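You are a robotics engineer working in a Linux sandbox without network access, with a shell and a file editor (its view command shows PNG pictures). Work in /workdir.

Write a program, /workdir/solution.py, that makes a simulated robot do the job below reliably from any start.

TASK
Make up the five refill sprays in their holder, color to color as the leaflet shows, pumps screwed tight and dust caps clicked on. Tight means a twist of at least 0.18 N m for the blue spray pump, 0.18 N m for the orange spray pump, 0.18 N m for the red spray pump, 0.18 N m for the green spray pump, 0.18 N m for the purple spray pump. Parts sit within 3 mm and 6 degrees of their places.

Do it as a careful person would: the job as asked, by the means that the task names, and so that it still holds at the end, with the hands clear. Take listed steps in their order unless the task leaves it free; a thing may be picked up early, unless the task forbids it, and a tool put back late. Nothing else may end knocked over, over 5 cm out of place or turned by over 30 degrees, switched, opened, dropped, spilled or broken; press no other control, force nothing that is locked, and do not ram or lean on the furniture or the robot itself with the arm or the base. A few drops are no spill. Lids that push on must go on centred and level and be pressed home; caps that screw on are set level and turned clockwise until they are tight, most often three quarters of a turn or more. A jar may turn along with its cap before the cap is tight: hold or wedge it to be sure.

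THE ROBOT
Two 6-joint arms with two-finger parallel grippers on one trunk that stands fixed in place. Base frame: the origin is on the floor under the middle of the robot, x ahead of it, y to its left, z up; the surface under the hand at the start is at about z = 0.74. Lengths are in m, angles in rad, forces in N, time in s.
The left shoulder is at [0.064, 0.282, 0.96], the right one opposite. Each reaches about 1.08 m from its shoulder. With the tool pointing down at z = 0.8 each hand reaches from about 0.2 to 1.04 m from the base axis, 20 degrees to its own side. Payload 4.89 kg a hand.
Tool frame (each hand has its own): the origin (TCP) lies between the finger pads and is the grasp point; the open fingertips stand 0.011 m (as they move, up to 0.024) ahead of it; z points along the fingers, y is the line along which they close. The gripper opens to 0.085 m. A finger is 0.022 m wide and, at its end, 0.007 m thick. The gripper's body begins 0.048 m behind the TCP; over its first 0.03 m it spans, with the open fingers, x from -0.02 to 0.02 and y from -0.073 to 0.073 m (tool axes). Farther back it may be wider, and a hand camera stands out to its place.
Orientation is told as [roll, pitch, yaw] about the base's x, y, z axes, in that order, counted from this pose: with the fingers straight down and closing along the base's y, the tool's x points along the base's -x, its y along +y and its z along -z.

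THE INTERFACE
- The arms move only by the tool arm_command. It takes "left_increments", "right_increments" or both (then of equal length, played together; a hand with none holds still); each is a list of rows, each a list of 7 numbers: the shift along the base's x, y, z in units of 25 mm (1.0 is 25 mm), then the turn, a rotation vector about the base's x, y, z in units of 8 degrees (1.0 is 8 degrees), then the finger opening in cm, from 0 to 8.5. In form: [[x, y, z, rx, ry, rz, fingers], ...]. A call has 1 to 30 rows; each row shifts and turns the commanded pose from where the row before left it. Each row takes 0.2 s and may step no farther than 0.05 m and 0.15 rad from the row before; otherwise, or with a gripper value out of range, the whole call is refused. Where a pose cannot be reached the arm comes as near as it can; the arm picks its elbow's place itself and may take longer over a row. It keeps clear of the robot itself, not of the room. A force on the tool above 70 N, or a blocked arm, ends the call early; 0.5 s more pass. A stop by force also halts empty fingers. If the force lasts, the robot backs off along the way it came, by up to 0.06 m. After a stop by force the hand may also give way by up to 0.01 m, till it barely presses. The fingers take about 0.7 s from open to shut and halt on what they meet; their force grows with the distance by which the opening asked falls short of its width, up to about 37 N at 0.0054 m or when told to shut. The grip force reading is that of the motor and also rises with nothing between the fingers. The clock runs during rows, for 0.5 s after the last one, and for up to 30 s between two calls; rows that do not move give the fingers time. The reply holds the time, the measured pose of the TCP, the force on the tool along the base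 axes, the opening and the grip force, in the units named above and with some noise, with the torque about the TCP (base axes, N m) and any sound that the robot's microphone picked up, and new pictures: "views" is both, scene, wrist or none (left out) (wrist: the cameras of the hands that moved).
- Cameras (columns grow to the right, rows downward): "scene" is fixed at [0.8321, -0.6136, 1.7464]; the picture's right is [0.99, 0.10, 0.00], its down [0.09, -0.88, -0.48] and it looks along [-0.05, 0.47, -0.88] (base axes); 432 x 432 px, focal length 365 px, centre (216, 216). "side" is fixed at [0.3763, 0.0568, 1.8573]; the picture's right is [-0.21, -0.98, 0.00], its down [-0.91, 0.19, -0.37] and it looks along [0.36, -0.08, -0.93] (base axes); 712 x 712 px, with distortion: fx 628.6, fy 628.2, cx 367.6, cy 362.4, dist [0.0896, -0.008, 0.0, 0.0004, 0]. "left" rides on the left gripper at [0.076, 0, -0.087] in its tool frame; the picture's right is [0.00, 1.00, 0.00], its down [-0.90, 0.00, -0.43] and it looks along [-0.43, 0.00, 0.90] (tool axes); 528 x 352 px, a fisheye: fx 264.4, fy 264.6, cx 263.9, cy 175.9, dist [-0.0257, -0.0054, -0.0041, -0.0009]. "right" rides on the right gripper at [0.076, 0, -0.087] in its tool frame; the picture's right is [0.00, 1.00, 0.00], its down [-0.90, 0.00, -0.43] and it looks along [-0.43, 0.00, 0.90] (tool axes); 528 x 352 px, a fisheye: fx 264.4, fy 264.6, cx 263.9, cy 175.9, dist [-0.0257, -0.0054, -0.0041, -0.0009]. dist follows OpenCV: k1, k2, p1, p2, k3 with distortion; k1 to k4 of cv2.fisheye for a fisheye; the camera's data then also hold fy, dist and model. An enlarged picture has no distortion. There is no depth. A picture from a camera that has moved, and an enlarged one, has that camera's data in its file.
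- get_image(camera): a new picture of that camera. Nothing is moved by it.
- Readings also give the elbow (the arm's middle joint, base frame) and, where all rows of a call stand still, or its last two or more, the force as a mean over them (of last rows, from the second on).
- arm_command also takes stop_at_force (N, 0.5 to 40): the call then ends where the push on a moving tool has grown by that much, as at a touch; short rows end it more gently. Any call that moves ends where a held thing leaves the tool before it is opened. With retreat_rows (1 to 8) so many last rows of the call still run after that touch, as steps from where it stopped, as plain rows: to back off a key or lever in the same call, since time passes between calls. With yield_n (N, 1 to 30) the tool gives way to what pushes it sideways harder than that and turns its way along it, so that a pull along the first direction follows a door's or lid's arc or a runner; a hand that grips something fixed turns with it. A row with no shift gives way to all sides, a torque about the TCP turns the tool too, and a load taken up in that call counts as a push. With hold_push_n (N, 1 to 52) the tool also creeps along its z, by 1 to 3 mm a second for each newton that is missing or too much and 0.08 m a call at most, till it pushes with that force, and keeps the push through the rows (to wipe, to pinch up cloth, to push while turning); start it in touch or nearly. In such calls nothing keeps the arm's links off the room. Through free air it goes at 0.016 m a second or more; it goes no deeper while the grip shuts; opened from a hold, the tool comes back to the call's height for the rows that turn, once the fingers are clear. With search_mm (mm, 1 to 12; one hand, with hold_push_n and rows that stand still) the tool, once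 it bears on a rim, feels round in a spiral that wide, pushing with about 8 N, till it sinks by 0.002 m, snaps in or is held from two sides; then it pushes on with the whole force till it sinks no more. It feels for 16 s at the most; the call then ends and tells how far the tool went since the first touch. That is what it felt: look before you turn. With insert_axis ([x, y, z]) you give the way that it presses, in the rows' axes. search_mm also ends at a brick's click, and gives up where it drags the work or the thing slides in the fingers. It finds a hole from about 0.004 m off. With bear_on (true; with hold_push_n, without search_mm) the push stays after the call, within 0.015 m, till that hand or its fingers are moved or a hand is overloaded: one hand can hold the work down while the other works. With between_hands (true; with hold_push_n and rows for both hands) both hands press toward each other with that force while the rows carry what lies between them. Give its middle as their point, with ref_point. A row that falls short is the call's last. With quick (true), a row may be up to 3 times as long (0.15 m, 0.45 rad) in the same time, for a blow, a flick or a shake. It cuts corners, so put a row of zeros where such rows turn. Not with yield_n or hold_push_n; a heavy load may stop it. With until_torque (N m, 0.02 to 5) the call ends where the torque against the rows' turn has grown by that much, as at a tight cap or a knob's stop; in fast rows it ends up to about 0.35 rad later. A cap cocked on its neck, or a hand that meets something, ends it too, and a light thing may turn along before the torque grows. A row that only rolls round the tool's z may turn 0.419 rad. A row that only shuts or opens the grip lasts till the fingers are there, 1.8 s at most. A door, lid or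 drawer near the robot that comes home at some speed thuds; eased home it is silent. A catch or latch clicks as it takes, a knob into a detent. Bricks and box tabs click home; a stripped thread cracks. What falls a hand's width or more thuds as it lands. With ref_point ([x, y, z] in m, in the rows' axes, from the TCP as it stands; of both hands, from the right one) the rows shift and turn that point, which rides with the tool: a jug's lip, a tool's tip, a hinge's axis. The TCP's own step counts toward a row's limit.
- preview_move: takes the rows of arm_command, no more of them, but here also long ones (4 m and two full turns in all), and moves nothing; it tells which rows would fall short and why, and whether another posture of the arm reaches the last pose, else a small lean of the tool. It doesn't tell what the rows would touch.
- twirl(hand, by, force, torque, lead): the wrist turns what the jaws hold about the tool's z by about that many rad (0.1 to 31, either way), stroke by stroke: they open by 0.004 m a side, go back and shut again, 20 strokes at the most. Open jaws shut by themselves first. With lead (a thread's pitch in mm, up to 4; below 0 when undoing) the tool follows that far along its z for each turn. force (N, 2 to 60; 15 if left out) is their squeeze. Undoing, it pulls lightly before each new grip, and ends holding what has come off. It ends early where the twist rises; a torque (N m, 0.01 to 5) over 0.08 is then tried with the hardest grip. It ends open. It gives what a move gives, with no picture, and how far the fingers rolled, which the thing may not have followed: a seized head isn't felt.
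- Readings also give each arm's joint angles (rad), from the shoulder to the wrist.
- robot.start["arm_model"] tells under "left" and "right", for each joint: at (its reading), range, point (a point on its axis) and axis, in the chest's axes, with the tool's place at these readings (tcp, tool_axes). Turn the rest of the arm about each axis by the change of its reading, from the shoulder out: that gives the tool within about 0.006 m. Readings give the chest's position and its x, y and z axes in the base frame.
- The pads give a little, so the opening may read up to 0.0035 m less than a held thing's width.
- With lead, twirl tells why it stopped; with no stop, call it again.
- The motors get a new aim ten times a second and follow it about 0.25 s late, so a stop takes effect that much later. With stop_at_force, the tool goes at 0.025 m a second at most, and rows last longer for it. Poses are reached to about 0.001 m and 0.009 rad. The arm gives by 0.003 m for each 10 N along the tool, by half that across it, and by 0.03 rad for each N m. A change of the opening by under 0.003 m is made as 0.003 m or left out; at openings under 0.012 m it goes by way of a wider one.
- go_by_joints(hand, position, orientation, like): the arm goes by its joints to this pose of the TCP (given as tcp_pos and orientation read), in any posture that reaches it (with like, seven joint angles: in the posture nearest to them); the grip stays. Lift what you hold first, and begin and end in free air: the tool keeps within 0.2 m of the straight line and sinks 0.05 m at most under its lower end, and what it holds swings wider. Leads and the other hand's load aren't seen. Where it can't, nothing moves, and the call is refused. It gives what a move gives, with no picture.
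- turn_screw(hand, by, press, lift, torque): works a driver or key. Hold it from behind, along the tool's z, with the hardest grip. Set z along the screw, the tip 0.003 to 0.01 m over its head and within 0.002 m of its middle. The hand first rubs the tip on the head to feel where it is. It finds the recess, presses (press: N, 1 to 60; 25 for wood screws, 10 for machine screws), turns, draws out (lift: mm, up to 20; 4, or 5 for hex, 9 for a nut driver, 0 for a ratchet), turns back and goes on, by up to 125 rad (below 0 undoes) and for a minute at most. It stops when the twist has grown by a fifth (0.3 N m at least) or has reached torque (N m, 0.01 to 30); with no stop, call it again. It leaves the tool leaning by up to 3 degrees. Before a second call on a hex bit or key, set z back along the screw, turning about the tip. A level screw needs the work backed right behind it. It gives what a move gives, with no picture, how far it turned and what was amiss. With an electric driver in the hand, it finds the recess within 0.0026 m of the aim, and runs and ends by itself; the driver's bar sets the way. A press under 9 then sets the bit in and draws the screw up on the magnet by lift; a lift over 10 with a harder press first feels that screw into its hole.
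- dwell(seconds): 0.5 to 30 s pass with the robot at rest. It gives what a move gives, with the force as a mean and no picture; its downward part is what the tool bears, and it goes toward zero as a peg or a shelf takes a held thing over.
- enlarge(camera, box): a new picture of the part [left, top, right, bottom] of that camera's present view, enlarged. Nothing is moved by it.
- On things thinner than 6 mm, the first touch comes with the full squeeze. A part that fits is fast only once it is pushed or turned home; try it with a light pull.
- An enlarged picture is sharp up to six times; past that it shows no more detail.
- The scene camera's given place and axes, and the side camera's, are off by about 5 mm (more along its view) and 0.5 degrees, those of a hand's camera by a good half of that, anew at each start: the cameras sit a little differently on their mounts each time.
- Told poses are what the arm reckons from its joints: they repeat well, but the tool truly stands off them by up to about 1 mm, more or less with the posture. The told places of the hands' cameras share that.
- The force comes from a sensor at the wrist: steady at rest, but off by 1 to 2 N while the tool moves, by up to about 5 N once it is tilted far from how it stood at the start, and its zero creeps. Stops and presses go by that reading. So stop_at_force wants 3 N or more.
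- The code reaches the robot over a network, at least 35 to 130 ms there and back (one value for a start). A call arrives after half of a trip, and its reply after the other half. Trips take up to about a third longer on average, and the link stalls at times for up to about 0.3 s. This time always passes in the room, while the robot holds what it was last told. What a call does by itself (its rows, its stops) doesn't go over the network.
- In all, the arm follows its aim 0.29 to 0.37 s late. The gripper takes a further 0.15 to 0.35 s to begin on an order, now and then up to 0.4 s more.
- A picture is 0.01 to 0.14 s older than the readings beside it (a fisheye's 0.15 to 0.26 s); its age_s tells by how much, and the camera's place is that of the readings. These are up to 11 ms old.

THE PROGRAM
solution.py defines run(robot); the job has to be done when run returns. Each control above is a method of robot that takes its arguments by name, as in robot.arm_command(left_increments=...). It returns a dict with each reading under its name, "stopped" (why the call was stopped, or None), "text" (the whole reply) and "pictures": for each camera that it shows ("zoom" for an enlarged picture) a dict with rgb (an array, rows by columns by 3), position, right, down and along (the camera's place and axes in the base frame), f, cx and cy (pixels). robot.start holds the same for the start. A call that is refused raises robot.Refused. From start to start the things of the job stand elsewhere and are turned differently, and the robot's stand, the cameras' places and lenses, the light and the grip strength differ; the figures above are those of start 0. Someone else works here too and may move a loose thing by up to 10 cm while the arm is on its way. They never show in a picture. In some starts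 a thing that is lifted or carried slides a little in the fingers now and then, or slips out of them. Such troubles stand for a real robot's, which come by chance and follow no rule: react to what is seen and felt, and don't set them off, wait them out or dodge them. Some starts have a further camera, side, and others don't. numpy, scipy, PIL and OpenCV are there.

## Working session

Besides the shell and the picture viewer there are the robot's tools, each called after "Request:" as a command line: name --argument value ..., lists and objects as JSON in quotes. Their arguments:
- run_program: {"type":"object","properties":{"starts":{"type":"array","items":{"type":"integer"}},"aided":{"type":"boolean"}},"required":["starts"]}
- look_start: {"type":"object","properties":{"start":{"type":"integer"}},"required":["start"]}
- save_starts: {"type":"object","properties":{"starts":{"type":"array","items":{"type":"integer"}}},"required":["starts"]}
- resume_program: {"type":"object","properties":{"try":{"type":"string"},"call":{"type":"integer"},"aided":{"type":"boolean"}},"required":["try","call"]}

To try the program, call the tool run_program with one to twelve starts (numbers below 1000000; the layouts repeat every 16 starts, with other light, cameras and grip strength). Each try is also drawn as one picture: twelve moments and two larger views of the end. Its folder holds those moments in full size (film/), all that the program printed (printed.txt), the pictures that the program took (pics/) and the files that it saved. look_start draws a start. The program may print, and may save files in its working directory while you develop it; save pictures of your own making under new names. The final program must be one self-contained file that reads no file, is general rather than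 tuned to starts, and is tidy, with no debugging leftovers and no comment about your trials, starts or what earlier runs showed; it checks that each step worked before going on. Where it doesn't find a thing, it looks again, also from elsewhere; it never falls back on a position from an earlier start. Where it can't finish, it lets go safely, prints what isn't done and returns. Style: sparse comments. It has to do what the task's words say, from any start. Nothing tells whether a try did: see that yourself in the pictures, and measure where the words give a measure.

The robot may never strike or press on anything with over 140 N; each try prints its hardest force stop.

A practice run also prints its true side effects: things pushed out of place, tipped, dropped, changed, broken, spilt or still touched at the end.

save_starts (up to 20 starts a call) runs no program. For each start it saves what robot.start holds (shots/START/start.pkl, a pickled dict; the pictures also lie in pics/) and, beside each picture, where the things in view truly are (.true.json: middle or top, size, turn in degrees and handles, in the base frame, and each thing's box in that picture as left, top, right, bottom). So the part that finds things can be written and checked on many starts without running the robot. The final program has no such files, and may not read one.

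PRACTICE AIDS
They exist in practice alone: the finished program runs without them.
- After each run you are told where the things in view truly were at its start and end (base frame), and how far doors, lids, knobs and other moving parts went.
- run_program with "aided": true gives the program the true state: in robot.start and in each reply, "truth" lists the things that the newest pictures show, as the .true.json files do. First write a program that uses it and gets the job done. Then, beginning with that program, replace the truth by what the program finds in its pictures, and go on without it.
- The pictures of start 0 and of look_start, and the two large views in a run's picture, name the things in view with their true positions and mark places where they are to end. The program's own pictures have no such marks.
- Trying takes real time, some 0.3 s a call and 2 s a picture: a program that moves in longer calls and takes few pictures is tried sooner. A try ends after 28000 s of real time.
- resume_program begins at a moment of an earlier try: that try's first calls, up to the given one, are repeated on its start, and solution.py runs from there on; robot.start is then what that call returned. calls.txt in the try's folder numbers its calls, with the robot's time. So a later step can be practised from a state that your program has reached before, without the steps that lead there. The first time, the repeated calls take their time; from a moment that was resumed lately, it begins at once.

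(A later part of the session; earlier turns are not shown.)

```bash
cd /workdir; cat src/10_geometry.py src/15_robot_model.py src/20_models.py
```

```text
"""Make up five refill sprays: bottles into the holder, then pods, pumps and dust caps."""
import functools
import itertools

import cv2
import numpy as np
from scipy.spatial.transform import Rotation

COLOURS = ("blue", "orange", "red", "green", "purple")
KINDS = ("bottle", "pod", "pump", "cap")
SIDES = {"left": 1, "right": -1}
X, Y, UP = np.eye(3)
TABLE = 0.74


class Trouble(Exception):
    """A step did not go as planned."""


# ---------------------------------------------------------------- geometry

def norm(v):
    return np.linalg.norm(v, axis=-1)


def unit(v):
    v = np.asarray(v, float)
    return v / (norm(v)[..., None] + 1e-12)


def pose(position=(0, 0, 0), turn=(0, 0, 0)):
    T = np.eye(4)
    T[:3, :3] = Rotation.from_rotvec(turn).as_matrix()
    T[:3, 3] = position
    return T


def frame(position, z, x):
    """The pose with this z axis whose x axis is as near to x as can be."""
    z = unit(z)
    y = unit(np.cross(z, x))
    return np.vstack([np.column_stack([np.cross(y, z), y, z, position]), [0, 0, 0, 1]])


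def shifted(T, by):
    T = T.copy()
    T[:3, 3] += by
    return T


def apply(T, points):
    return np.asarray(points) @ T[:3, :3].T + T[:3, 3]


inverse = np.linalg.inv


def rotation_between(A, B):
    return Rotation.from_matrix(B[:3, :3] @ A[:3, :3].T).as_rotvec()


def apart(A, B, lever=0.15):
    """The distance between two poses, a turn counting by this lever."""
    return norm((B - A)[:3, 3]) + lever * norm(rotation_between(A, B))


def level(angle):
    return np.array([np.cos(angle), np.sin(angle), 0.0])


def heading(v):
    return np.arctan2(v[1], v[0])


def tilt(v):
    return np.arccos(np.clip(v[2], -1, 1))


def lattice(xs, ys, zs):
    return np.stack(np.meshgrid(xs, ys, zs), -1).reshape(-1, 3)


class Solids:
    """A set of boxes, each cut down to a cylinder about its z axis.

    A row of size holds the three half sides and the cylinder's radius.
    """

    def __init__(self, T=(), size=()):
        self.T = np.reshape(T, (-1, 4, 4))
        self.size = np.reshape(size, (-1, 4))

    def __len__(self):
        return len(self.size)

    def __add__(self, other):
        return Solids(np.concatenate([self.T, other.T]), np.concatenate([self.size, other.size]))

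    def __getitem__(self, index):
        return Solids(self.T[index], self.size[index])

    def at(self, T):
        return Solids(T @ self.T, self.size)

    def grown(self, by):
        return Solids(self.T, self.size + by)

    def local(self, points):
        return (points[None] - self.T[:, None, :3, 3]) @ self.T[:, :3, :3]

    def gaps(self, points):
        """Signed distance of each point from each solid."""
        p = np.abs(self.local(points))
        x, y, z = (p[..., i] - self.size[:, i, None] for i in range(3))
        side = np.hypot(np.maximum(x, 0), np.maximum(y, 0)) + np.minimum(np.maximum(x, y), 0)
        side = np.maximum(side, np.hypot(p[..., 0], p[..., 1]) - self.size[:, 3, None])
        return np.hypot(np.maximum(side, 0), np.maximum(z, 0)) + np.minimum(np.maximum(side, z), 0)

    def near(self, point, reach):
        return self[self.gaps(point[None])[:, 0] < reach]

    def hits(self, eye, rays):
        """Where each ray enters each solid, in lengths of the ray; inf where it misses."""
        o, d = self.local(eye[None]), rays[None] @ self.T[:, :3, :3] + 1e-12
        edge = np.sign(d) * self.size[:, None, :3]
        a = d[..., 0] ** 2 + d[..., 1] ** 2
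        b = o[..., 0] * d[..., 0] + o[..., 1] * d[..., 1]
        square = b * b - a * (o[..., 0] ** 2 + o[..., 1] ** 2 - self.size[:, 3, None] ** 2)
        root = np.sqrt(np.maximum(square, 0))
        enter = np.maximum(((-edge - o) / d).max(-1), (-b - root) / a)
        leave = np.minimum(((edge - o) / d).min(-1), (-b + root) / a)
        return np.where((square > 0) & (enter < leave) & (enter > 0), enter, np.inf)

    def first_hit(self, eye, rays):
        """The nearest of these hits for each ray."""
        aim = unit(unit(rays).mean(0))
        spread = np.arccos(np.clip((unit(rays) @ aim).min(), -1, 1))
        to = self.T[:, :3, 3] - eye
        bulk = norm(self.size[:, :3]) / norm(to)
        off = np.arccos(np.clip(unit(to) @ aim, -1, 1)) - np.arcsin(np.minimum(bulk, 1))
        return self[(off < spread) | (bulk >= 1)].hits(eye, rays).min(0, initial=np.inf)

    def skin(self, spacing):
        """Points all over the surfaces."""
        found = []
        for T, size in zip(self.T, self.size):
            p = lattice(*[np.linspace(-h, h, int(np.ceil(2 * h / spacing)) + 1) for h in size[:3]])
            p = p[(np.abs(p) > size[:3] - 1e-9).any(1)]
            p[:, :2] *= np.minimum(1, size[3] / (norm(p[:, :2]) + 1e-12))[:, None]
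            found.append(apply(T, p))
        return np.concatenate(found)


def join(solids):
    return sum(solids, Solids())


def box(low, high):
    low, high = np.array(low, float), np.array(high, float)
    return Solids(pose((low + high) / 2), [*np.abs(high - low) / 2, 9])


def drum(radius, z0, z1, x=0.0, y=0.0):
    return Solids(pose((x, y, (z0 + z1) / 2)), [radius, radius, (z1 - z0) / 2, radius])


def bar(a, b, half_x, half_y, radius=9, across=X):
    a, b = np.array(a, float), np.array(b, float)
    return Solids(frame((a + b) / 2, b - a, across), [half_x, half_y, norm(b - a) / 2, radius])


def rod(a, b, radius):
    return bar(a, b, radius, radius, radius, across=(0.31, 0.53, 0.79))


# ---------------------------------------------------------------- the robot's build

TOOL_DOWN = np.diag([-1.0, 1.0, -1.0, 1.0])
UPPER_ARM, FOREARM, OFFSET, WRIST, TOOL = 0.425, 0.392, 0.134, 0.1, 0.2421


def arm_base(hand):
    return np.array([0.06, 0.42 * SIDES[hand], 0.96])


def wrist_axes(hand, position, z):
    """The wrist's centre from the arm's base, the arm's plane, and the fifth joint's axis."""
    wrist = position - TOOL * z - arm_base(hand)
    out = level(heading(wrist) + SIDES[hand] * np.arcsin(min(1, OFFSET / norm(wrist[:2]))))
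    across = np.array([-out[1], out[0], 0])
    return wrist, out, across, unit(np.cross(z, across))


def rolled(hand, position, z, roll):
    """The tool's pose for a reading of the last joint."""
    axis = wrist_axes(hand, position, z)[3]
    return frame(position, z, -np.cos(roll) * axis - np.sin(roll) * np.cross(axis, z))


def joints(hand, T):
    """The six joint angles, and the places of shoulder, elbow, forearm's end and wrist."""
    x, z = T[:3, 0], T[:3, 2]
    wrist, out, across, axis = wrist_axes(hand, T[:3, 3], z)
    end = wrist - WRIST * axis
    reach = end @ out
    bend = np.arccos(np.clip((reach ** 2 + end[2] ** 2 - UPPER_ARM ** 2 - FOREARM ** 2)
                             / (2 * UPPER_ARM * FOREARM), -1, 1))
    lift = np.arctan2(reach, end[2]) - np.arctan2(FOREARM * np.sin(bend), UPPER_ARM + FOREARM * np.cos(bend))
    angles = np.array([heading(out), lift, bend, lift + bend + np.arctan2(axis[2], axis @ out),
                       np.arccos(z @ across), np.arctan2(-x @ np.cross(axis, z), -x @ axis)])
    elbow = UPPER_ARM * (np.sin(lift) * out + np.cos(lift) * UP)
    inward = -SIDES[hand] * across
    return angles, arm_base(hand) + np.array([0 * UP, elbow, reach * out + end[2] * UP, wrist]), inward, axis


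def in_reach(hand, T, margin=0.1):
    """Whether each joint keeps this far from the end of its useful range."""
    angles = joints(hand, T)[0]
    low = (-1.4, -1.6, 0.12, -1.0, 0.32, -3.04)
    high = (1.4, 1.95, 2.7, 4.5, np.pi - 0.32, 3.04)
    return bool(np.all(angles - margin * np.array([1, 1, 2.5, 1, 1, 1]) > low) and np.all(angles + margin < high))


def links(hand, T):
    """The arm as capsules: two ends and a radius each."""
    _, (shoulder, elbow, end, wrist), inward, axis = joints(hand, T)
    z, upper = T[:3, 2], 0.138 * inward
    return [(shoulder + upper, elbow + upper, 0.062), (elbow + upper, elbow, 0.062), (elbow, end, 0.048),
            (end - 0.02 * inward, end + OFFSET * inward, 0.043), (wrist - 0.125 * axis, wrist, 0.043),
            (wrist - 0.025 * z, wrist + 0.1 * z, 0.043)]


def fingertip(width):
    """How far the fingertips stand ahead of the TCP at this opening."""
    return np.sqrt(0.0575 ** 2 - (width / 2 - 0.0057) ** 2) - 0.033


def fingers(width):
    u, tip = width / 2, fingertip(width)
    pieces = [((u + 0.00375, tip), (u + 0.00375, tip - 0.0375), 0.011, 0.00375),
              ((u + 0.008, tip - 0.005), (u + 0.0255, tip - 0.049), 0.0115, 0.006),
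              ((u + 0.0075, tip - 0.039), (0.0132, -0.0775), 0.0195, 0.0065),
              ((u + 0.0255, tip - 0.046), (0.056 + u / 4, -0.068), 0.0135, 0.007),
              ((0.057 + u / 4, -0.058), (0.04 + u / 4, -0.1), 0.0135, 0.008)]
    return join(bar((0, s * a[0], a[1]), (0, s * b[0], b[1]), wide, thick)
                for a, b, wide, thick in pieces for s in (1, -1))


PALM = (box((-0.02, -0.026, -0.07), (0.02, 0.026, -0.048)) + box((-0.02, -0.04, -0.1), (0.02, 0.04, -0.062))
        + drum(0.04, -0.16, -0.088) + box((-0.057, -0.015, -0.125), (-0.03, 0.015, -0.08))
        + bar((0.076, 0, -0.087), (0.091, 0, -0.119), 0.018, 0.018)
        + bar((0.08, 0, -0.115), (0.03, 0, -0.14), 0.008, 0.012))


def hand_solids(T, width):
    return (fingers(width) + PALM).at(T)


def arm_solids(hand, T, width):
    rods = [rod(a - r * unit(b - a), b + r * unit(b - a), r) for a, b, r in links(hand, T)]
    return hand_solids(T, width) + join(rods)


# ---------------------------------------------------------------- the things of the job
# An edge sample is a row of five vectors: its point, its direction, the normals of the two faces
# that meet there, and the flags (shows as a crease, can be an outline, unused).

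def lathe(profile, sides=40):
    """Edge samples of a turned body.

    The profile lists (z, half width, corner radius, crease) from bottom to top.
    """
    profile = np.array(profile, float)
    angle = (np.arange(sides) + 0.5) * 2 * np.pi / sides
    out = np.stack([np.cos(angle), np.sin(angle), 0 * angle], 1)
    rings = np.array([np.sign(out) * (half - corner) + out * corner + z * UP
                      for z, half, corner, _ in profile])
    along = np.roll(rings, -1, 1) - rings
    rise = rings[1:] - rings[:-1]
    normals = unit(np.cross(along[1:] + along[:-1], rise + np.roll(rise, -1, 1)))
    rows = []
    for k, crease in enumerate(profile[:-1, 3]):
        for i in range(sides):
            if k and (i % 2 or norm(along[k, i]) > 0.0015):
                convex = normals[k - 1, i] @ rise[k, i] < 0
                count = int(norm(along[k, i]) / 0.004) + 1
                for t in (np.arange(count) + 0.5) / count:
                    rows.append([rings[k, i] + t * along[k, i], unit(along[k, i]), normals[k - 1, i],
                                 normals[k, i], (crease, convex, 0)])
            count = int(round(rise[k, i, 2] / 0.003))
            for t in (np.arange(count) + 0.5) / max(count, 1):
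                rows.append([rings[k, i] + t * rise[k, i], unit(rise[k, i]), normals[k, i - 1],
                             normals[k, i], (0, 1, 0)])
    return np.array(rows, float)


def turned(*profile):
    return lathe([(z, r, r, crease) for z, r, crease in profile])


def rectangle(T, half_x, half_y, spacing):
    """Edge samples of a rectangle drawn on the face whose normal is the z axis of T."""
    corners = apply(T, np.array([[-1, -1, 0], [1, -1, 0], [1, 1, 0], [-1, 1, 0]]) * [half_x, half_y, 0])
    rows = []
    for a, b in zip(corners, np.roll(corners, -1, 0)):
        count = max(2, int(norm(b - a) / spacing))
        for t in (np.arange(count) + 1) / (count + 1):
            rows.append([a + t * (b - a), unit(b - a), T[:3, 2], T[:3, 2], (1, 0, 0)])
    return np.array(rows, float)


class Shape:
    def __init__(self, edges, coloured=Solids(), plain=Solids()):
        self.edges = np.concatenate(edges)
        self.coloured, self.plain = coloured, plain
        self.solids = coloured + plain
        self.sunk = (self.edges[:, 4, 0] > 0) & (self.solids.gaps(self.edges[:, 0]).min(0) < -0.001)
        if 0 < len(coloured) <= 2:
            self.body = coloured.skin(0.008)
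            self.middle = coloured.T[:, :3, 3].T @ coloured.size[:, :3].prod(1) / coloured.size[:, :3].prod(1).sum()
            self.corners = lattice(*zip(self.body.min(0) - 0.005, self.body.max(0) + 0.005))
            self.points = self.solids.skin(0.006)

    def shows_colour(self, T, eye, rays):
        return self.coloured.at(T).first_hit(eye, rays) < self.plain.at(T).first_hit(eye, rays)


def bottle_shape():
    body = lathe([(-0.049, 0.001, 0.001, 0), (-0.049, 0.0188, 0.003, 0), (-0.0455, 0.021, 0.0055, 0),
                  (0.029, 0.021, 0.0055, 0), (0.0314, 0.0198, 0.0055, 0), (0.034, 0.0118, 0.0118, 0)], 24)
    neck = turned((0.034, 0.0118, 0), (0.049, 0.0118, 1), (0.049, 0.0089, 1), (0.048, 0.0089, 0))
    faces = [frame(0.021 * level(a) + 0.008 * UP, level(a), UP) for a in np.arange(4) * np.pi / 2]
    labels = [rectangle(T, 0.015, 0.015, 0.004) for T in faces]
    solid = Solids(pose((0, 0, -0.009)), [0.021, 0.021, 0.04, 0.0274]) + drum(0.0118, 0.031, 0.049)
    paper = join(box((-0.0155, -0.0155, -0.001), (0.0155, 0.0155, 0.0001)).at(T) for T in faces)
    return Shape([body, neck, *labels], solid, paper)


def pod_shape():
    edges = turned((-0.0185, 0.003, 0), (-0.0185, 0.0081, 1), (0.0093, 0.0081, 0), (0.0093, 0.01145, 1),
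                   (0.0185, 0.01145, 1), (0.0185, 0.0082, 1), (0.0135, 0.0031, 1), (0.0125, 0.0031, 0))
    return Shape([edges], drum(0.0081, -0.0185, 0.0093) + drum(0.01145, 0.0093, 0.0185))


def pump_shape():
    head = turned((0.008, 0.014, 0), (0.007, 0.014, 1), (0.007, 0.0154, 1), (0.031, 0.0154, 1),
                  (0.031, 0.0095, 0), (0.0387, 0.0095, 1), (0.0387, 0.007, 1), (0.0527, 0.007, 0),
                  (0.0527, 0.001, 0))
    tube = turned((-0.0526, 0.0002, 0), (-0.052, 0.0014, 0), (-0.0506, 0.00195, 0), (0.007, 0.00195, 0))
    return Shape([head, tube], drum(0.0154, 0.007, 0.031) + drum(0.0095, 0.031, 0.0387),
                 drum(0.007, 0.0387, 0.0527) + drum(0.002, -0.0526, 0.007))


def cap_shape():
    edges = turned((-0.013, 0.0105, 0), (-0.014, 0.0105, 1), (-0.014, 0.01345, 1), (0.0133, 0.01345, 0),
                   (0.014, 0.0126, 1), (0.014, 0.001, 0))
    return Shape([edges], drum(0.01345, -0.014, 0.014))


# The holder's frame lies on its top, with x from the blue pocket to the purple one.
POCKETS = {colour: np.array([0.068 * (i - 2), 0.008, 0]) for i, colour in enumerate(COLOURS)}
LABELS = {colour: pocket + [0, -0.0387, 0.0003] for colour, pocket in POCKETS.items()}
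HOLDER_TOP = TABLE + 0.04


def holder_shape():
    edges = ([rectangle(pose(), 0.1747, 0.0447, 0.012)]
             + [rectangle(pose(p), 0.0221, 0.0221, 0.009) for p in POCKETS.values()]
             + [rectangle(pose(p), 0.025, 0.0095, 0.004) for p in LABELS.values()])
    ribs = [0.068 * i + d for i in np.arange(-2.5, 3) for d in (-0.012, 0.012)]
    ribs[0], ribs[-1] = -0.175, 0.175
    solid = (box((-0.175, -0.045, -0.04), (0.175, -0.014, 0)) + box((-0.175, 0.03, -0.04), (0.175, 0.045, 0))
             + box((-0.175, -0.045, -0.04), (0.175, 0.045, -0.03))
             + join(box((a, -0.045, -0.04), (b, 0.045, 0)) for a, b in zip(ribs[::2], ribs[1::2])))
    paint = join(box(p - (0.025, 0.0095, 0.0002), p + (0.025, 0.0095, 0)) for p in LABELS.values())
    return Shape(edges, paint, solid)


def tray_shape():
    edges = [rectangle(pose((0, 0, 0.01)), 0.139, 0.11, 0.02), rectangle(pose((0.019, 0, 0.072)), 0.017, 0.1, 0.008)]
    solid = box((-0.14, -0.11, 0), (0.14, 0.11, 0.004)) + box((0.002, -0.1, 0.068), (0.036, 0.1, 0.072))
    for s in (1, -1):
        solid += (box((s * 0.135, -0.11, 0), (s * 0.14, 0.11, 0.012)) + box((-0.14, s * 0.106, 0), (0.14, s * 0.111, 0.012))
                  + box((0.002, s * 0.096, 0), (0.036, s * 0.1, 0.072)))
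    return Shape(edges, plain=solid)


def leaflet_shape():
    lean = 0.49
    rise = np.array([np.sin(lean), 0, np.cos(lean)])
    sheet = frame(0.1485 * rise, np.cross(rise, Y), rise)
    solid = box((-0.15, -0.212, -0.03), (0.15, 0.212, 0)).at(sheet) + box((0, -0.212, 0), (0.16, 0.212, 0.006))
    return Shape([rectangle(sheet, 0.1485, 0.21, 0.02)], plain=solid)


SHAPES = {"bottle": bottle_shape(), "pod": pod_shape(), "pump": pump_shape(), "cap": cap_shape(),
          "holder": holder_shape(), "tray": tray_shape(), "leaflet": leaflet_shape()}
SOCKET_ROWS = [[(-0.047, y, 0.018) for y in row] for row in ((-0.072, 0, 0.072), (-0.05, 0.05))]

WIDTHS = {"bottle": 0.042, "pod": 0.0229, "pump": 0.0308, "cap": 0.0269}
HALF_LENGTHS = {"bottle": 0.049, "pod": 0.0185, "pump": 0.0527, "cap": 0.014}

# Height of each part's middle over the holder's top, once it is in place.
SEATS = {"bottle": 0.019, "pod": 0.0587, "pump": 0.049, "cap": 0.094}
THREAD_PITCH, THREAD_LENGTH = 0.003, 0.009
# The heights over its seat at which a part may stand in it, before it is screwed or pressed home.
PLAY = {"bottle": (0,), "pod": (0,), "pump": (0, 0.0045, THREAD_LENGTH), "cap": (0, 0.0015)}
```

```bash
cd /workdir; cat src/30_view.py src/40_room.py
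```

```text
# ---------------------------------------------------------------- pictures

HUES = {"red": (-14, 10.5, 0.3), "orange": (10.5, 40, 0.45), "green": (85, 135, 0.18),
        "blue": (205, 232, 0.25), "purple": (250, 292, 0.21)}


class Camera:
    """What is known of a hand camera: its place on the tool, its arm's bias and its colour cast."""

    def __init__(self, picture, tool):
        self.lens = picture
        self.told = inverse(tool) @ frame(picture["position"], picture["along"], picture["right"])
        self.error, self.bias = np.eye(4), np.zeros(3)
        self.gains = np.ones(3)

    def at(self, tool):
        return tool @ self.told @ self.error

    def pixel(self, tool, points):
        """Where points lie in the fisheye picture."""
        p, lens = apply(inverse(self.at(tool)), points), self.lens
        off = norm(p[..., :2]) + 1e-9
        angle = np.arctan2(off, p[..., 2])
        bent = angle * (1 + sum(k * np.minimum(angle, 1.3) ** (2 * i + 2) for i, k in enumerate(lens["dist"])))
        return p[..., :2] * (lens["f"] * bent / off)[..., None] + [lens["cx"], lens["cy"]]


class View:
    """An undistorted picture from a hand camera."""

    def __init__(self, picture, camera, robot_solids):
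        self.rgb, self.camera, self.robot = picture["rgb"], camera, robot_solids
        self.told = frame(picture["position"], picture["along"], picture["right"])
        self.f, self.centre = picture["f"], np.array([picture["cx"], picture["cy"]]) - 0.5
        self.size = np.array(self.rgb.shape[1::-1])
        self.smooth = cv2.GaussianBlur(self.rgb, (0, 0), 0.8)
        self.masks = self.grey = None
        spots = lattice(*[(np.arange(44) + 0.5) * n / 44 for n in self.size], 0)[:, :2]
        free = np.isinf(robot_solids.first_hit(self.eye, self.rays(spots))).reshape(44, 44)
        self.clear = cv2.resize(cv2.erode(np.uint8(255) * free, np.ones((3, 3))), tuple(self.size))

    @property
    def T(self):
        return shifted(self.told @ self.camera.error, -self.camera.bias)

    @property
    def eye(self):
        return self.T[:3, 3]

    def project(self, points):
        T = self.T
        p = (points - T[:3, 3]) @ T[:3, :3]
        return self.f * p[..., :2] / np.maximum(p[..., 2:], 1e-3) + self.centre

    def rays(self, pixels):
        return np.column_stack([(pixels - self.centre) / self.f, np.ones(len(pixels))]) @ self.T[:3, :3].T

    def inside(self, pixels, margin=2):
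        return ((pixels > margin) & (pixels < self.size - 1 - margin)).all(-1)

    def sees(self, points, solids, slack=0.003):
        seen = self.inside(self.project(points))
        if seen.any():
            rays = points - self.eye
            seen[seen] = (solids + self.robot).first_hit(self.eye, rays[seen]) > (1 - slack / norm(rays))[seen]
        return seen

    def scale(self, point):
        """Pixels to a metre at this point."""
        return self.f / max((point - self.eye) @ self.T[:3, 2], 0.02)

    def shade(self):
        if self.grey is None:
            self.grey = np.log(self.smooth.min(2) * np.float32(self.camera.gains[1]) + 8)
        return self.grey

    def mask(self, colour):
        if self.masks is None:
            hue, purity, value = cv2.split(cv2.cvtColor(
                (self.smooth * self.camera.gains).astype(np.float32), cv2.COLOR_RGB2HSV))
            hue = (hue + 30) % 360 - 30
            self.masks = {name: np.uint8(255) * ((hue > low) & (hue <= high) & (purity > least) & (purity * value > 9))
                          for name, (low, high, least) in HUES.items()}
            self.masks["any"] = cv2.morphologyEx(np.max(list(self.masks.values()), 0), cv2.MORPH_CLOSE,
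                                                 np.ones((1 + 2 * int(self.f / 130),) * 2))
        return self.masks[colour]


def sample(image, pixels):
    """The image's values at these pixels, in any array shape."""
    count = pixels[..., 0].size
    flat = np.resize(pixels.reshape(-1, 2), (-(-count // 256), 256, 2)).astype(np.float32)
    values = cv2.remap(image, flat, None, cv2.INTER_LINEAR, borderMode=cv2.BORDER_REPLICATE)
    return values.reshape(-1, *image.shape[2:])[:count].reshape(pixels.shape[:-1] + image.shape[2:]).astype(np.float32)


def visible_edges(view, shape, T, others):
    """Indices of the edge samples that show, with their pixels and their normals in the picture."""
    point, along, first, second, flags = shape.edges.transpose(1, 0, 2)
    to_eye = unit(apply(inverse(T), view.eye) - point)
    a, b = (first * to_eye).sum(1), (second * to_eye).sum(1)
    index = np.flatnonzero(((flags[:, 1] > 0) & (a * b < 0)) | ((flags[:, 0] > 0) & (a > 0.08) & (b > 0.08)))
    world = apply(T, point[index])
    seen = view.sees(world, shape.solids.grown(-0.0006).at(T) + others, np.where(shape.sunk[index], 0.012, 0.001))
    index, world = index[seen], world[seen]
    pixel = view.project(world)
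    step = view.project(world + 1e-4 * along[index] @ T[:3, :3].T) - pixel
    return index, pixel, unit(step[:, ::-1] * [1, -1])


def find_edges(image, pixel, normal, reach, falling=False):
    """How far along each normal the nearest clear edge lies, and its strength."""
    stride = max(0.6, reach / 12)
    steps = np.arange(-14, 15) * stride
    side = normal[:, ::-1] * [1, -1]
    spots = (pixel[:, None, None] + steps[:, None, None] * normal[:, None, None]
             + np.array([-1.5, 0, 1.5])[:, None] * side[:, None, None])
    profile = sample(image, spots).mean(2)
    change = profile[:, :-2] - profile[:, 2:]
    change = np.maximum(change, 0) if falling else norm(change)
    before, here, after = change[:, :-2], change[:, 1:-1], change[:, 2:]
    peaks = here * (here >= before) * (here >= after)
    best = (np.sqrt(peaks) * np.exp(-0.7 * (steps[2:-2] / reach) ** 2)).argmax(1)
    before, here, after, peak = (v[np.arange(len(best)), best] for v in (before, here, after, peaks))
    fine = np.clip(0.5 * (after - before) / (2 * here - before - after + 1e-6), -0.5, 0.5)
    return steps[best + 2] + fine * stride, peak


def match_edges(view, shape, T, others, reach, colour=None):
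    """Pair a shape's edges with the picture's; a search over 2 mm goes by the colour's borders, if given.

    Gives the samples' indices, normals, found pixels and weights, and the picture's scale.
    """
    index, pixel, normal = visible_edges(view, shape, T, others)
    scale = view.scale(T[:3, 3])
    colour = reach > 0.002 and colour
    if colour and len(index):
        behind, ahead = (shape.shows_colour(T, view.eye, view.rays(pixel + side * 0.0012 * scale * normal))
                         for side in (-1, 1))
        normal[ahead] *= -1
        index, pixel, normal = (v[behind != ahead] for v in (index, pixel, normal))
    if not len(index):
        return index, normal, pixel, np.zeros(0), scale
    image = view.mask(colour) if colour else view.smooth
    offset, strength = find_edges(image, pixel, normal, max(reach * scale, 1.5), falling=bool(colour))
    weight = np.clip((strength - 3) / 12, 0, 1)
    return index, normal, pixel + offset[:, None] * normal, weight, scale


def solve(residuals, weights, width, prior, start):
    """One robust Gauss-Newton step; prior gives each parameter's spread about zero."""
    r = residuals(start)
    J = np.stack([(residuals(start + 1e-5 * e) - r) / 1e-5 for e in np.eye(len(start))], 1)
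    step = np.zeros(len(start))
    for _ in range(4):
        w = weights / (1 + ((r + J @ step) / width) ** 2) ** 2 / (4 * width ** 2)
        step = -np.linalg.solve((J.T * w) @ J + np.diag(prior ** -2.0), (J.T * w) @ r + start / prior ** 2)
    return start + step


def fit(shape, T0, views, others, stages, spread, colour=None, axes=np.eye(4)):
    """Move a shape from T0 onto the edges that the views show.

    Each stage is a search reach. Spread says how far the pose may shift along and turn about the
    given axes. Returns the pose and the share of its visible edges that were found.
    """
    def moved(x):
        T = pose(turn=axes[:3, :3] @ x[3:]) @ T0
        T[:3, 3] = T0[:3, 3] + axes[:3, :3] @ x[:3]
        return T

    x, support = np.zeros(6), 0.0
    for reach in stages:
        pairs = [(view, *match_edges(view, shape, moved(x), others, reach, colour))
                 for view in views]
        weights = np.concatenate([p[4] for p in pairs] + [np.zeros(0)])
        if weights.sum() < 6:
            return moved(x), 0.0

        def residuals(x):
            T = moved(x)
            return np.concatenate([((view.project(apply(T, shape.edges[index, 0])) - found) * normal).sum(1) / scale
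                                   for view, index, normal, found, _, scale in pairs])

        pixel = np.concatenate([np.full(len(p[1]), 1 / p[5]) for p in pairs])
        x = solve(residuals, weights, np.maximum(0.35 * reach, 0.5 * pixel), np.asarray(spread, float), x)
        support = np.mean(np.sqrt(weights) * (np.abs(residuals(x)) < np.maximum(0.0005, 0.9 * pixel)))
    return moved(x), support


def calibrate(camera, views, shape, T0):
    """Correct the camera's place on the tool, so that all its views agree about one shape."""
    x = np.zeros(12)
    prior = np.array([0.003] * 3 + [0.005] * 3 + [0.02, 0.02, 0.0007, 0.003, 0.003, 0.05])

    def place(x):
        camera.error = pose(x[:3], x[3:6])
        return T0 @ pose(x[6:9], x[9:])

    for reach in (0.014, 0.01, 0.006, 0.003, 0.002, 0.001, 0.0007):
        T = place(x)
        pairs = [(view, *match_edges(view, shape, T, Solids(), reach, "any")) for view in views]

        def residuals(x):
            T = place(x)
            return np.concatenate([((view.project(apply(T, shape.edges[index, 0])) - found) * normal).sum(1) / scale
                                   for view, index, normal, found, _, scale in pairs])

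        x = solve(residuals, np.concatenate([p[4] for p in pairs]), 0.35 * reach, prior, x)
    return place(x), np.mean(np.abs(residuals(x)) < 0.0006)


# ---------------------------------------------------------------- finding the room

def seen_values(views, points, image):
    """What each view's image shows at the points; nan where it does not see them."""
    values = []
    for view in views:
        pixels = view.project(points)
        values.append(np.where(view.inside(pixels) & (sample(view.clear, pixels) > 200),
                               sample(image(view), pixels), np.nan))
    return np.array(values)


def mean_seen(values, axis=0):
    return np.nansum(values, axis) / (np.isfinite(values).sum(axis) + 0.01)


def balance(camera, views):
    """Take the camera's colour cast from the grey table."""
    points = lattice(np.arange(0.45, 0.7, 0.01), np.arange(-0.45, 0.45, 0.01), TABLE)
    grey = np.array([np.nanmedian(seen_values(views, points, lambda view: view.smooth[..., i].copy()))
                     for i in range(3)])
    camera.gains = 128 / grey
    for view in views:
        view.masks = view.grey = None


def contrast(views, points, across):
    """The mean step in shade across edges at these points; nan where no view sees them."""
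    steps = np.abs(seen_values(views, points + across, View.shade) - seen_values(views, points - across, View.shade))
    return np.where(np.isnan(steps).all(0), np.nan, mean_seen(np.minimum(steps, 0.2)))


class Plan:
    """What the views show at one height, as a picture from above."""

    def __init__(self, views, z, image):
        xs, ys = np.arange(0.25, 1.35, 0.003), np.arange(-0.9, 0.9, 0.003)
        self.places = lattice(xs, ys, z)
        self.values = cv2.GaussianBlur(np.float32(mean_seen(seen_values(views, self.places, image)))
                                       .reshape(len(ys), -1), (0, 0), 1.0)

    def at(self, points):
        return sample(self.values, (points[..., :2] - self.places[0, :2]) / 0.003)


def best_poses(score, places, yaws, count):
    """The best places and turns by a score, no two alike."""
    turns = [pose(turn=yaw * UP) for yaw in np.radians(yaws)]
    scores, found = np.array([score(places, T) for T in turns]), []
    for _ in range(count):
        turn, place = np.unravel_index(scores.argmax(), scores.shape)
        found.append(shifted(turns[turn], places[place]))
        scores[max(turn - 2, 0):turn + 3, norm(places - places[place]) < 0.015] = -np.inf
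    return found


def best_fit(kind, guesses, views, colour=None):
    return max((fit(SHAPES[kind], T, views, Solids(), (0.01, 0.007, 0.004, 0.003, 0.002),
                    (0.01, 0.01, 0.0005, 0.0005, 0.0005, 0.05), colour) for T in guesses), key=lambda found: found[1])


def find_holder(views):
    """Look for the row of five coloured labels."""
    plans = {colour: Plan(views, HOLDER_TOP, lambda view: view.mask(colour)) for colour in COLOURS}

    def score(places, T):
        total = 0
        for colour, plan in plans.items():
            spots = LABELS[colour] - LABELS["red"] + np.outer((-0.02, 0.02, -0.034, 0.034), X)
            share = plan.at(places[:, None] + apply(T, spots)) / 255
            total += np.sqrt(share[:, :2]).sum(1) - share[:, 2:].sum(1)
        return total

    reddest = plans["red"].places[np.argsort(-plans["red"].values.ravel())[:1500]]
    guesses = best_poses(score, reddest, np.arange(0, 360, 1.5), 3)
    return best_fit("holder", [T @ pose(-LABELS["red"]) for T in guesses], views, "any")


def find_trays(views, table):
    """Look for a light rectangle with a rack on each half of the table."""
    shape, plan = SHAPES["tray"], Plan(views, TABLE + 0.008, View.shade)
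    rim = rectangle(pose(), 0.139, 0.11, 0.025)
    out = np.cross(rim[:, 1], UP)

    def score(places, T):
        inner, outer = (plan.at(places[:, None] + apply(T, rim[:, 0] + d * out)) for d in (-0.01, 0.008))
        return np.clip(inner - outer, -0.15, 0.15).mean(1)

    found = []
    for side in (1, -1):
        places = lattice(np.arange(table[0, 0] + 0.2, table[1, 0] - 0.12, 0.008),
                         table[:, 1].mean() + side * np.arange(0.12, 0.55, 0.008), TABLE)
        guesses = best_poses(score, places, np.arange(-90, 90, 3), 5)
        T, support = best_fit("tray", [T @ pose(turn=half * UP) for T in guesses for half in (0, np.pi)], views)
        row = min(SOCKET_ROWS, key=lambda row: plan.at(apply(T, row)).mean())
        found.append((T, join(drum(0.012, 0, z + 0.002, x, y) for x, y, z in row), support))
    return found


def find_leaflet(views, table):
    edges = SHAPES["leaflet"].edges[::2]
    across = 0.005 * np.cross(edges[:, 1], edges[:, 2])

    def score(places, T):
        steps = contrast(views, places[:, None] + apply(T, edges[:, 0]), apply(T, across))
        return np.nansum(steps, 1) / (np.isfinite(steps).sum(1) + 4)

    places = lattice(table[1, 0] - np.arange(0.15, 0.33, 0.008), table[:, 1].mean() + np.arange(-0.2, 0.2, 0.01), TABLE)
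    return best_fit("leaflet", best_poses(score, places, np.arange(-15, 16, 3), 8), views)


def find_table(views):
    """The table's near right corner and its far left one."""
    def edge(axis, choices, span):
        points = choices[:, None, None] * axis + span[:, None] * (X + Y - axis) + TABLE * UP
        steps = contrast(views, points, 0.005 * axis)
        steps = np.where(np.isnan(steps), 0.5 * mean_seen(steps, 1)[:, None], steps)
        return choices[(np.percentile(steps, 35, axis=1) + 0.1 * steps.mean(1)).argmax()]

    front = edge(X, np.arange(0.2, 0.55, 0.003), np.arange(-0.45, 0.45, 0.02))
    right, left = (edge(Y, side * np.arange(0.45, 0.95, 0.003), front + np.arange(0.1, 0.7, 0.02)) for side in (-1, 1))
    ends = np.arange(0.03, 0.33, 0.02)
    back = edge(X, front + np.arange(0.7, 0.9, 0.003), np.concatenate([right + ends, left - ends]))
    return np.array([[front, right], [back, left]])
```

```bash
cd /workdir; cat src/50_world.py src/70_arm.py
```

```text
# ---------------------------------------------------------------- finding the parts

class Part:
    def __init__(self, colour, kind):
        self.colour, self.kind, self.shape = colour, kind, SHAPES[kind]
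        self.pose = self.last = None
        self.seated = self.done = self.jammed = self.clicked = False
        self.turned, self.failures = 0.0, 0
        self.score = 0.0  # dbg
        self.missed = []

    @property
    def T(self):
        """The pose, or None while the part is lost; last keeps the place where it was known to be."""
        return self.pose

    @T.setter
    def T(self, T):
        self.pose = T
        if T is not None:
            self.last = T[:3, 3].copy()

    def __str__(self):
        return f"{self.colour} {self.kind}"

    @property
    def solids(self):
        return self.shape.solids.at(self.T)

    @property
    def middle(self):
        """The middle of the coloured piece."""
        return apply(self.T, self.shape.middle)


def agreement(shape, T, colour, views, others, same):
    """How well a shape's coloured outline matches that colour in the views, and how much of it shows.

    Others may hide it; same are the known things of its colour.
    """
    both = either = shown = 0.0
    corners = apply(T, shape.corners)
    coloured, plain, halo = shape.coloured.at(T), shape.plain.at(T), shape.coloured.grown(0.007).at(T)
    for view in views:
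        low, high = (pick(view.project(corners), 0) for pick in (np.min, np.max))
        pixels = lattice(*np.linspace(low, high, 26).T, 0)[:, :2]
        rays, eye = view.rays(pixels), view.eye
        own, white = coloured.first_hit(eye, rays), plain.first_hit(eye, rays)
        depth = np.where(np.isfinite(own), own, halo.first_hit(eye, rays))
        open_ = view.inside(pixels) & ((others + view.robot).first_hit(eye, rays) > depth)
        expected = open_ & (own < white)
        around = open_ & ~expected & np.isinf(same.grown(0.002).first_hit(eye, rays))
        found = sample(view.mask(colour), pixels) / 255
        size = (own < white).sum() + 1
        both += found[expected].sum() / size
        either += (expected.sum() + found[around].sum()) / size
        shown += expected.sum() / size
    return both / (either + 0.02), shown


def resting_poses(kind, freedom):
    """The ways a part can rest: the height of its coloured middle over the ground, and its turns.

    Freedom is 0 for the usual ways, 1 for those of a part that has tipped, and 2 for any at all.
    """
    middle = SHAPES[kind].middle[2]
    half, radius = HALF_LENGTHS[kind], WIDTHS[kind] / 2
    if freedom == 2:
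        turns = [frame(0 * UP, np.sqrt(1 - z * z) * level(2.4 * i) + z * UP, UP) for i, z in enumerate(np.linspace(-0.9, 0.97, 40))]
        return [(height, turns) for height in (0.02, 0.04, 0.065, 0.09)]
    yaws = np.radians((0, 22, 45, 68) if kind == "bottle" else (0,))
    standing = (-0.007 if kind == "pump" else half) + middle, [frame(0 * UP, UP, level(a)) for a in yaws]
    lying = radius, [frame(0 * UP, level(a), UP) for a in np.radians(np.arange(0, 360, 30))]
    upturned = half - middle, [frame(0 * UP, -UP, level(a)) for a in yaws]
    return [standing, lying, upturned][:3 if freedom else 1 + (kind == "pump")]


def tube_poses(middle, views, others):
    """Poses of a lying pump about its collar that put its dip tube on a bright line."""
    yaw, rise, aside = lattice(np.radians(np.arange(0, 360, 2.5)), (-0.3, 0, 0.15), (-0.003, 0, 0.003)).T
    axis = np.column_stack([np.cos(yaw) * np.cos(rise), np.sin(yaw) * np.cos(rise), np.sin(rise)])
    centre = middle + aside[:, None] * unit(np.cross(axis, UP))
    points = centre[:, None] - np.linspace(0.02, 0.068, 7)[:, None] * axis[:, None]
    total, count = np.zeros(len(yaw)), np.full(len(yaw), 5.0)
    for view in views:
        seen = view.sees(points.reshape(-1, 3), others).reshape(len(yaw), -1)
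        side = 0.0035 * unit(np.cross(axis, middle - view.eye))[:, None]
        left, on, right = (sample(view.shade(), view.project(points + s * side)) for s in (-1, 0, 1))
        total += (seen * np.clip(on - np.maximum(left, right), -0.03, 0.1)).sum(1)
        count += seen.sum(1)
    score, found = total / count, []
    for _ in range(3):
        best = score.argmax()
        found.append(frame(centre[best] - SHAPES["pump"].middle[2] * axis[best], axis[best], UP))
        score[axis @ axis[best] > 0.94] = -1
    return found


def open_end_down(T, views, others):
    """A cap's pose, reversed if the views show that its dark opening is at the other end."""
    ring, evidence = np.array([level(angle) for angle in np.arange(12) * np.pi / 6]), 0.0
    for view, end in itertools.product(views, (-1, 1)):
        face = end * HALF_LENGTHS["cap"] * UP
        facing = end * T[:3, 2] @ unit(view.eye - apply(T, face))
        inner, rim = (apply(T, face + radius * ring) for radius in (0.005, 0.012))
        if facing > 0.25 and view.sees(np.vstack([inner, rim]), others).mean() > 0.8:
            dark, light = (np.median(sample(view.smooth, view.project(p)).sum(1)) + 8 for p in (inner, rim))
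            evidence -= end * facing * view.scale(T[:3, 3]) * np.clip(np.log(light / dark) - 0.27, -0.2, 0.4)
    return T if evidence >= 0 else T @ pose(turn=np.pi * X)


def best_views(views, point, others):
    """The few views that show a point best."""
    views = [view for view in views if view.inside(view.project(point), -20)]
    return sorted(views, key=lambda view: -view.scale(point) * (1 + view.sees(point[None], others)[0]))[:5]


class World:
    def __init__(self):
        self.parts = {(colour, kind): Part(colour, kind) for kind in KINDS for colour in COLOURS}
        self.table = self.holder = self.leaflet = None
        self.trays = []

    def known(self, without=()):
        return [part for part in self.parts.values() if part.T is not None and part not in without]

    def stack(self, colour):
        """What is in the holder of one colour."""
        return [part for part in self.known() if part.colour == colour and part.seated]

    def ground(self):
        """What things can rest on."""
        return (box((self.table[0, 0], -2, 0), (2, 2, TABLE)) + SHAPES["holder"].plain.at(self.holder)
                + join(SHAPES["tray"].solids.at(T) for T, _ in self.trays))

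    def furniture(self):
        return (self.ground() + join(sockets.at(T) for T, sockets in self.trays)
                + SHAPES["leaflet"].solids.at(self.leaflet))

    def walls(self):
        """The walls behind the table and to its right, and whatever stands to its left."""
        (_, right), (back, left) = self.table
        return (box((back - 0.01, -2, 0), (3, 2, 3)) + box((-1, -3, 0), (3, right - 0.005, 3))
                + box((0, left + 0.03, 0), (3, 3, TABLE + 0.16)))

    def solids(self, without=()):
        return self.furniture() + join(part.solids for part in self.known(without))

    def painted(self, colour, without=()):
        """Everything known that shows this colour."""
        label = SHAPES["holder"].coloured[[COLOURS.index(colour)]].at(self.holder)
        return (label + SHAPES["leaflet"].solids[:1].grown(0.004).at(self.leaflet)
                + join(part.solids for part in self.known(without) if part.colour == colour))

    def height_under(self, point):
        return point[2] - min(self.ground().first_hit(point, -UP[None])[0], point[2] - TABLE)

    def seat(self, part):
        """The pose in which a part belongs."""
        bottle = self.parts[part.colour, "bottle"]
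        if bottle.seated and part is not bottle:
            return bottle.T @ pose((SEATS[part.kind] - SEATS["bottle"]) * UP)
        return self.holder @ pose(POCKETS[part.colour] + SEATS[part.kind] * UP)

    def move_holder(self, T):
        for part in self.known():
            if part.seated:
                part.T = T @ inverse(self.holder) @ part.T
        self.holder = T

    def judge(self, part, T, views, stages, shift=0.008):
        """Fit a part to the views from a guess; gives the pose, a score up to 1, and how much shows."""
        others = self.solids([part]).grown(-0.0005)
        lean = 0.15 if abs(T[2, 2]) < 0.985 else 0.03
        T, support = fit(part.shape, T, views, others, stages, (shift, shift, shift / 2, lean, lean, 0.4), part.colour)
        if part.kind == "cap":
            T = open_end_down(T, views, others)
        match, shown = agreement(part.shape, T, part.colour, views, others, self.painted(part.colour, [part]))
        sunk = min(self.ground().gaps(apply(T, part.shape.body)).min(), apply(T, part.shape.points)[:, 2].min() - TABLE)
        return T, match * (0.65 + 0.35 * support) + 30 * min(sunk + 0.005, 0), shown

    def settle(self, part, T, views, reach):
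        """Judge a guess, and for a lying pump the other ways that it could point."""
        best = self.judge(part, T, views, [step for step in (0.012, 0.008, 0.005, 0.003, 0.002, 0.001) if step <= reach])
        if part.kind == "pump" and abs(T[2, 2]) < 0.7 and 0.25 < best[1] < 0.85:
            for T in tube_poses(apply(best[0], part.shape.middle), views, self.solids([part])):
                best = max(best, self.judge(part, T, views, (0.003, 0.002, 0.002, 0.001)), key=lambda found: found[1])
        return best

    def patches(self, colour, views):
        """Each view's mask of what is not accounted for in a colour, and its patches: ray and area."""
        painted, found = self.painted(colour).grown(0.003), []
        for view in views:
            mask = view.mask(colour)[::2, ::2].copy()
            if len(rows):
                rays = view.rays(2.0 * np.column_stack([columns, rows]))
                mask[rows, columns] = 255 * np.isinf((painted + view.robot).first_hit(view.eye, rays))
            patches = []
            for outline in cv2.findContours(mask, cv2.RETR_EXTERNAL, cv2.CHAIN_APPROX_SIMPLE)[0]:
                if cv2.contourArea(outline) > 3:
                    hull = cv2.convexHull(outline)
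                    cv2.fillConvexPoly(mask, hull, 255)
                    moments = cv2.moments(hull)
                    centre = np.array([[moments["m10"], moments["m01"]]]) / moments["m00"]
                    patches.append((view.rays(2 * centre)[0], 4 * moments["m00"]))
            found.append((view, cv2.GaussianBlur(mask, (0, 0), view.f / 100), patches))
        return found

    def seeds(self, kind, height, patches):
        """Places at a height over the ground where the views agree on a patch fit for this kind."""
        usual = {"bottle": 0.0035, "pod": 0.0006, "pump": 0.0009, "cap": 0.0008}[kind]
        points, merit = [], []
        for view, _, found in patches:
            for (ray, area), ground in itertools.product(found, TABLE + np.array([0, 0.004, 0.04, 0.072])):
                point = view.eye + ray * (ground + height - view.eye[2]) / min(ray[2], -0.1)
                share = area / view.scale(point) ** 2 / norm(ray) / usual
                if (0.08 < share < 4 and np.all(point[:2] > self.table[0]) and np.all(point[:2] < self.table[1])
                        and abs(self.height_under(point + 0.002 * UP) - ground) < (0.002 if ground < 0.77 else 0.032)):
                    points.append(point)
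                    merit.append(-0.3 * abs(np.log(share)))
        if not points:
            return []
        points, solids = np.array(points), self.solids()
        seen = np.array([view.sees(points, solids) for view, _, _ in patches])
        covered = np.array([sample(mask, view.project(points) / 2) / 255 for view, mask, _ in patches])
        votes = (seen * covered).sum(0) / (seen.sum(0) + 0.3)
        kept = []
        for i in np.argsort(-(votes + merit)):
            if (votes[i] > 0.3 or seen[:, i].sum() < 2) and all(norm(points[i] - other) > 0.009 for other in kept):
                kept.append(points[i])
        return kept[:5]

    def guesses(self, part, patches, freedom):
        """Scored poses of a part that would account for some of the patches."""
        others, same, rough = self.solids([part]), self.painted(part.colour, [part]), []
        for height, turns in resting_poses(part.kind, freedom):
            for point in self.seeds(part.kind, height, patches):
                views = best_views([view for view, _, _ in patches], point, others)
                poses = [shifted(turn, point - apply(turn, part.shape.middle)) for turn in turns]
                scores = [agreement(part.shape, T, part.colour, views[:3], others, same)[0] for T in poses]
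                rough.append((max(scores), poses[np.argmax(scores)], views))
        found = []
        for match, T, views in sorted(rough, key=lambda guess: -guess[0])[:5 if freedom else 3]:
            if match > 0.25:
                T, score, shown = self.settle(part, T, views, 0.012)
                if shown > 0.45:
                    found.append((score - 0.04 * (part.kind != "pump" and T[2, 2] < 0.9), part, T))
        return found

    def discover(self, views, doubtful=()):
        """Find the lost parts, the surest first since they hide others; doubtful ones move only if clearly seen."""
        for kinds, least, freedom in ((KINDS[:1], 0.65, 0), (KINDS, 0.72, 0), (KINDS, 0.62, 1), (KINDS, 0.62, 2), (KINDS, 0.45, 1)):
            for colour in COLOURS:
                wanted = [part for part in (self.parts[colour, kind] for kind in kinds)
                          if (part.T is None and (freedom < 2 or part.last is not None)) or (part in doubtful and not freedom)]
                patches = self.patches(colour, views) if wanted else None
                found = [guess for part in wanted for guess in self.guesses(part, patches, freedom)]
                for score, part, T in sorted(found, key=lambda guess: -guess[0]):
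                    taken = join(other.solids for other in self.known([part]))
                    room = taken.gaps(apply(T, np.vstack([part.shape.body, part.shape.middle]))).min(initial=1)
                    if score > least and part in wanted and room > -0.005:
                        part.T = T
                        part.score = score  # dbg
                        wanted.remove(part)

    def update(self, views, focus):
        """Bring what lies around a point up to date with new views of it."""
        for i, (T, sockets) in enumerate(self.trays):
            if norm(T[:3, 3] - focus) < 0.22:
                T, support = fit(SHAPES["tray"], T, views, join(part.solids for part in self.known()),
                                 (0.005, 0.003, 0.002, 0.001), (0.002, 0.002, 0.0003, 0.0005, 0.0005, 0.015))
                if support > 0.5:
                    self.trays[i] = T, sockets
        doubtful = []
        for part in self.known():
            if not part.seated:
                near = best_views(views, part.middle, self.solids([part]))
                T, score, shown = self.settle(part, part.T, near, 0.008) if near else (None, 0, 0)
                if shown < 0.7:
                    doubtful.append(part)
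                else:
                    part.T = T if score > 0.62 else None
                    part.score = score  # dbg
        self.discover(views, doubtful)


# ---------------------------------------------------------------- moving and looking

class Arm:
    def __init__(self, robot, hand):
        self.robot, self.hand, self.heard = robot, hand, ""
        self.camera = Camera(robot.get_image(camera=hand)["pictures"][hand], self.told(robot.start))
        self.read(robot.start)
        self.opening = min(self.width, 0.085)

    def told(self, reply):
        turn = Rotation.from_euler("xyz", reply[f"{self.hand}_orientation"]).as_rotvec()
        return pose(reply[f"{self.hand}_tcp_pos"], turn) @ TOOL_DOWN

    def read(self, reply):
        self.T = shifted(self.told(reply), -self.camera.bias)
        self.width = reply[f"{self.hand}_grip_width"]
        self.heard += str(reply.get("heard") or "")
        self.reply = reply
        dbg_read(self)  # dbg

    def call(self, control, **arguments):
        """Run a control that moves the arm; gives the reason if it was stopped."""
        try:
            self.read(control(**arguments))
        except self.robot.Refused as refusal:
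            raise Trouble(f"the {self.hand} arm refused: {refusal}") from None
        if "left the tool" in str(self.reply["stopped"]):
            raise Trouble(f"the part has slipped out of the {self.hand} hand")
        return self.reply["stopped"] and self.reply["stopped"].split(";")[0]

    def play(self, poses, **options):
        """Send one row for each pose."""
        rows = np.array([[*(B - A)[:3, 3] / 0.025, *np.degrees(rotation_between(A, B)) / 8, 100 * self.opening]
                         for A, B in zip([self.T, *poses], poses)]).tolist()
        for first in range(0, len(rows), 30):
            stopped = self.call(self.robot.arm_command, **{f"{self.hand}_increments": rows[first:first + 30]}, **options)
            if stopped:
                return stopped
        return None

    def steps(self, A, B, step):
        line = Line(self.hand, A, B)
        count = int(max(norm(line.shift) / step, line.turn / 0.13)) + 1
        return [line.at((i + 1) / count) for i in range(count)]

    def move(self, route, step=0.04, **options):
        """Follow a route through free air, resting at its corners, and see that the hand arrives."""
        poses = []
        for A, B in zip([self.T, *route], route):
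            poses += self.steps(A, B, step) + [B, B]
        stopped = self.play(poses + poses[-1:], **options)
        for _ in range(2):
            if not stopped and 0.002 < self.off(route[-1]) < 0.03:
                stopped = self.play(self.steps(self.T, route[-1], 0.01) + route[-1:] * 2, **options)
        if stopped or self.off(route[-1]) > 0.004:
            raise Trouble(f"the {self.hand} arm did not arrive: {stopped or 'it fell short'}")

    def lower(self, height, force, step=0.001):
        """Go straight down to this height, or till the push has grown by this force."""
        return self.play(self.steps(self.T, shifted(self.T, (height - self.T[2, 3]) * UP), step), stop_at_force=force)

    def off(self, T):
        return apart(self.T, T, 0.03)

    def align(self, T):
        """Make small corrections till the hand stands at T."""
        for _ in range(3):
            if self.off(T) > 0.0004:
                self.move([T], 0.01)

    def set_fingers(self, opening):
        self.opening = min(opening, 0.085)
        self.play([self.T] * 3)

    def look(self, box):
        picture = self.robot.enlarge(camera=self.hand, box=[int(side) for side in box])["pictures"]["zoom"]
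        view = View(picture, self.camera, fingers(self.width).grown(0.0015).at(self.T))
        dbg_view(self, picture, view)  # dbg
        return view

    def look_at(self, points, margin):
        """An enlarged picture of these points and a margin around them."""
        points = np.reshape(points, (-1, 1, 3)) + margin * np.vstack([np.eye(3), -np.eye(3)])
        pixels = np.clip(self.camera.pixel(self.T, points.reshape(-1, 3)), 0, (528, 352))
        half = np.clip(np.ptp(pixels, axis=0).max() / 2, 45, 135)
        middle = np.clip((pixels.min(0) + pixels.max(0)) / 2, half, np.array([528, 352]) - half)
        return self.look([*middle - half, *middle + half])
```

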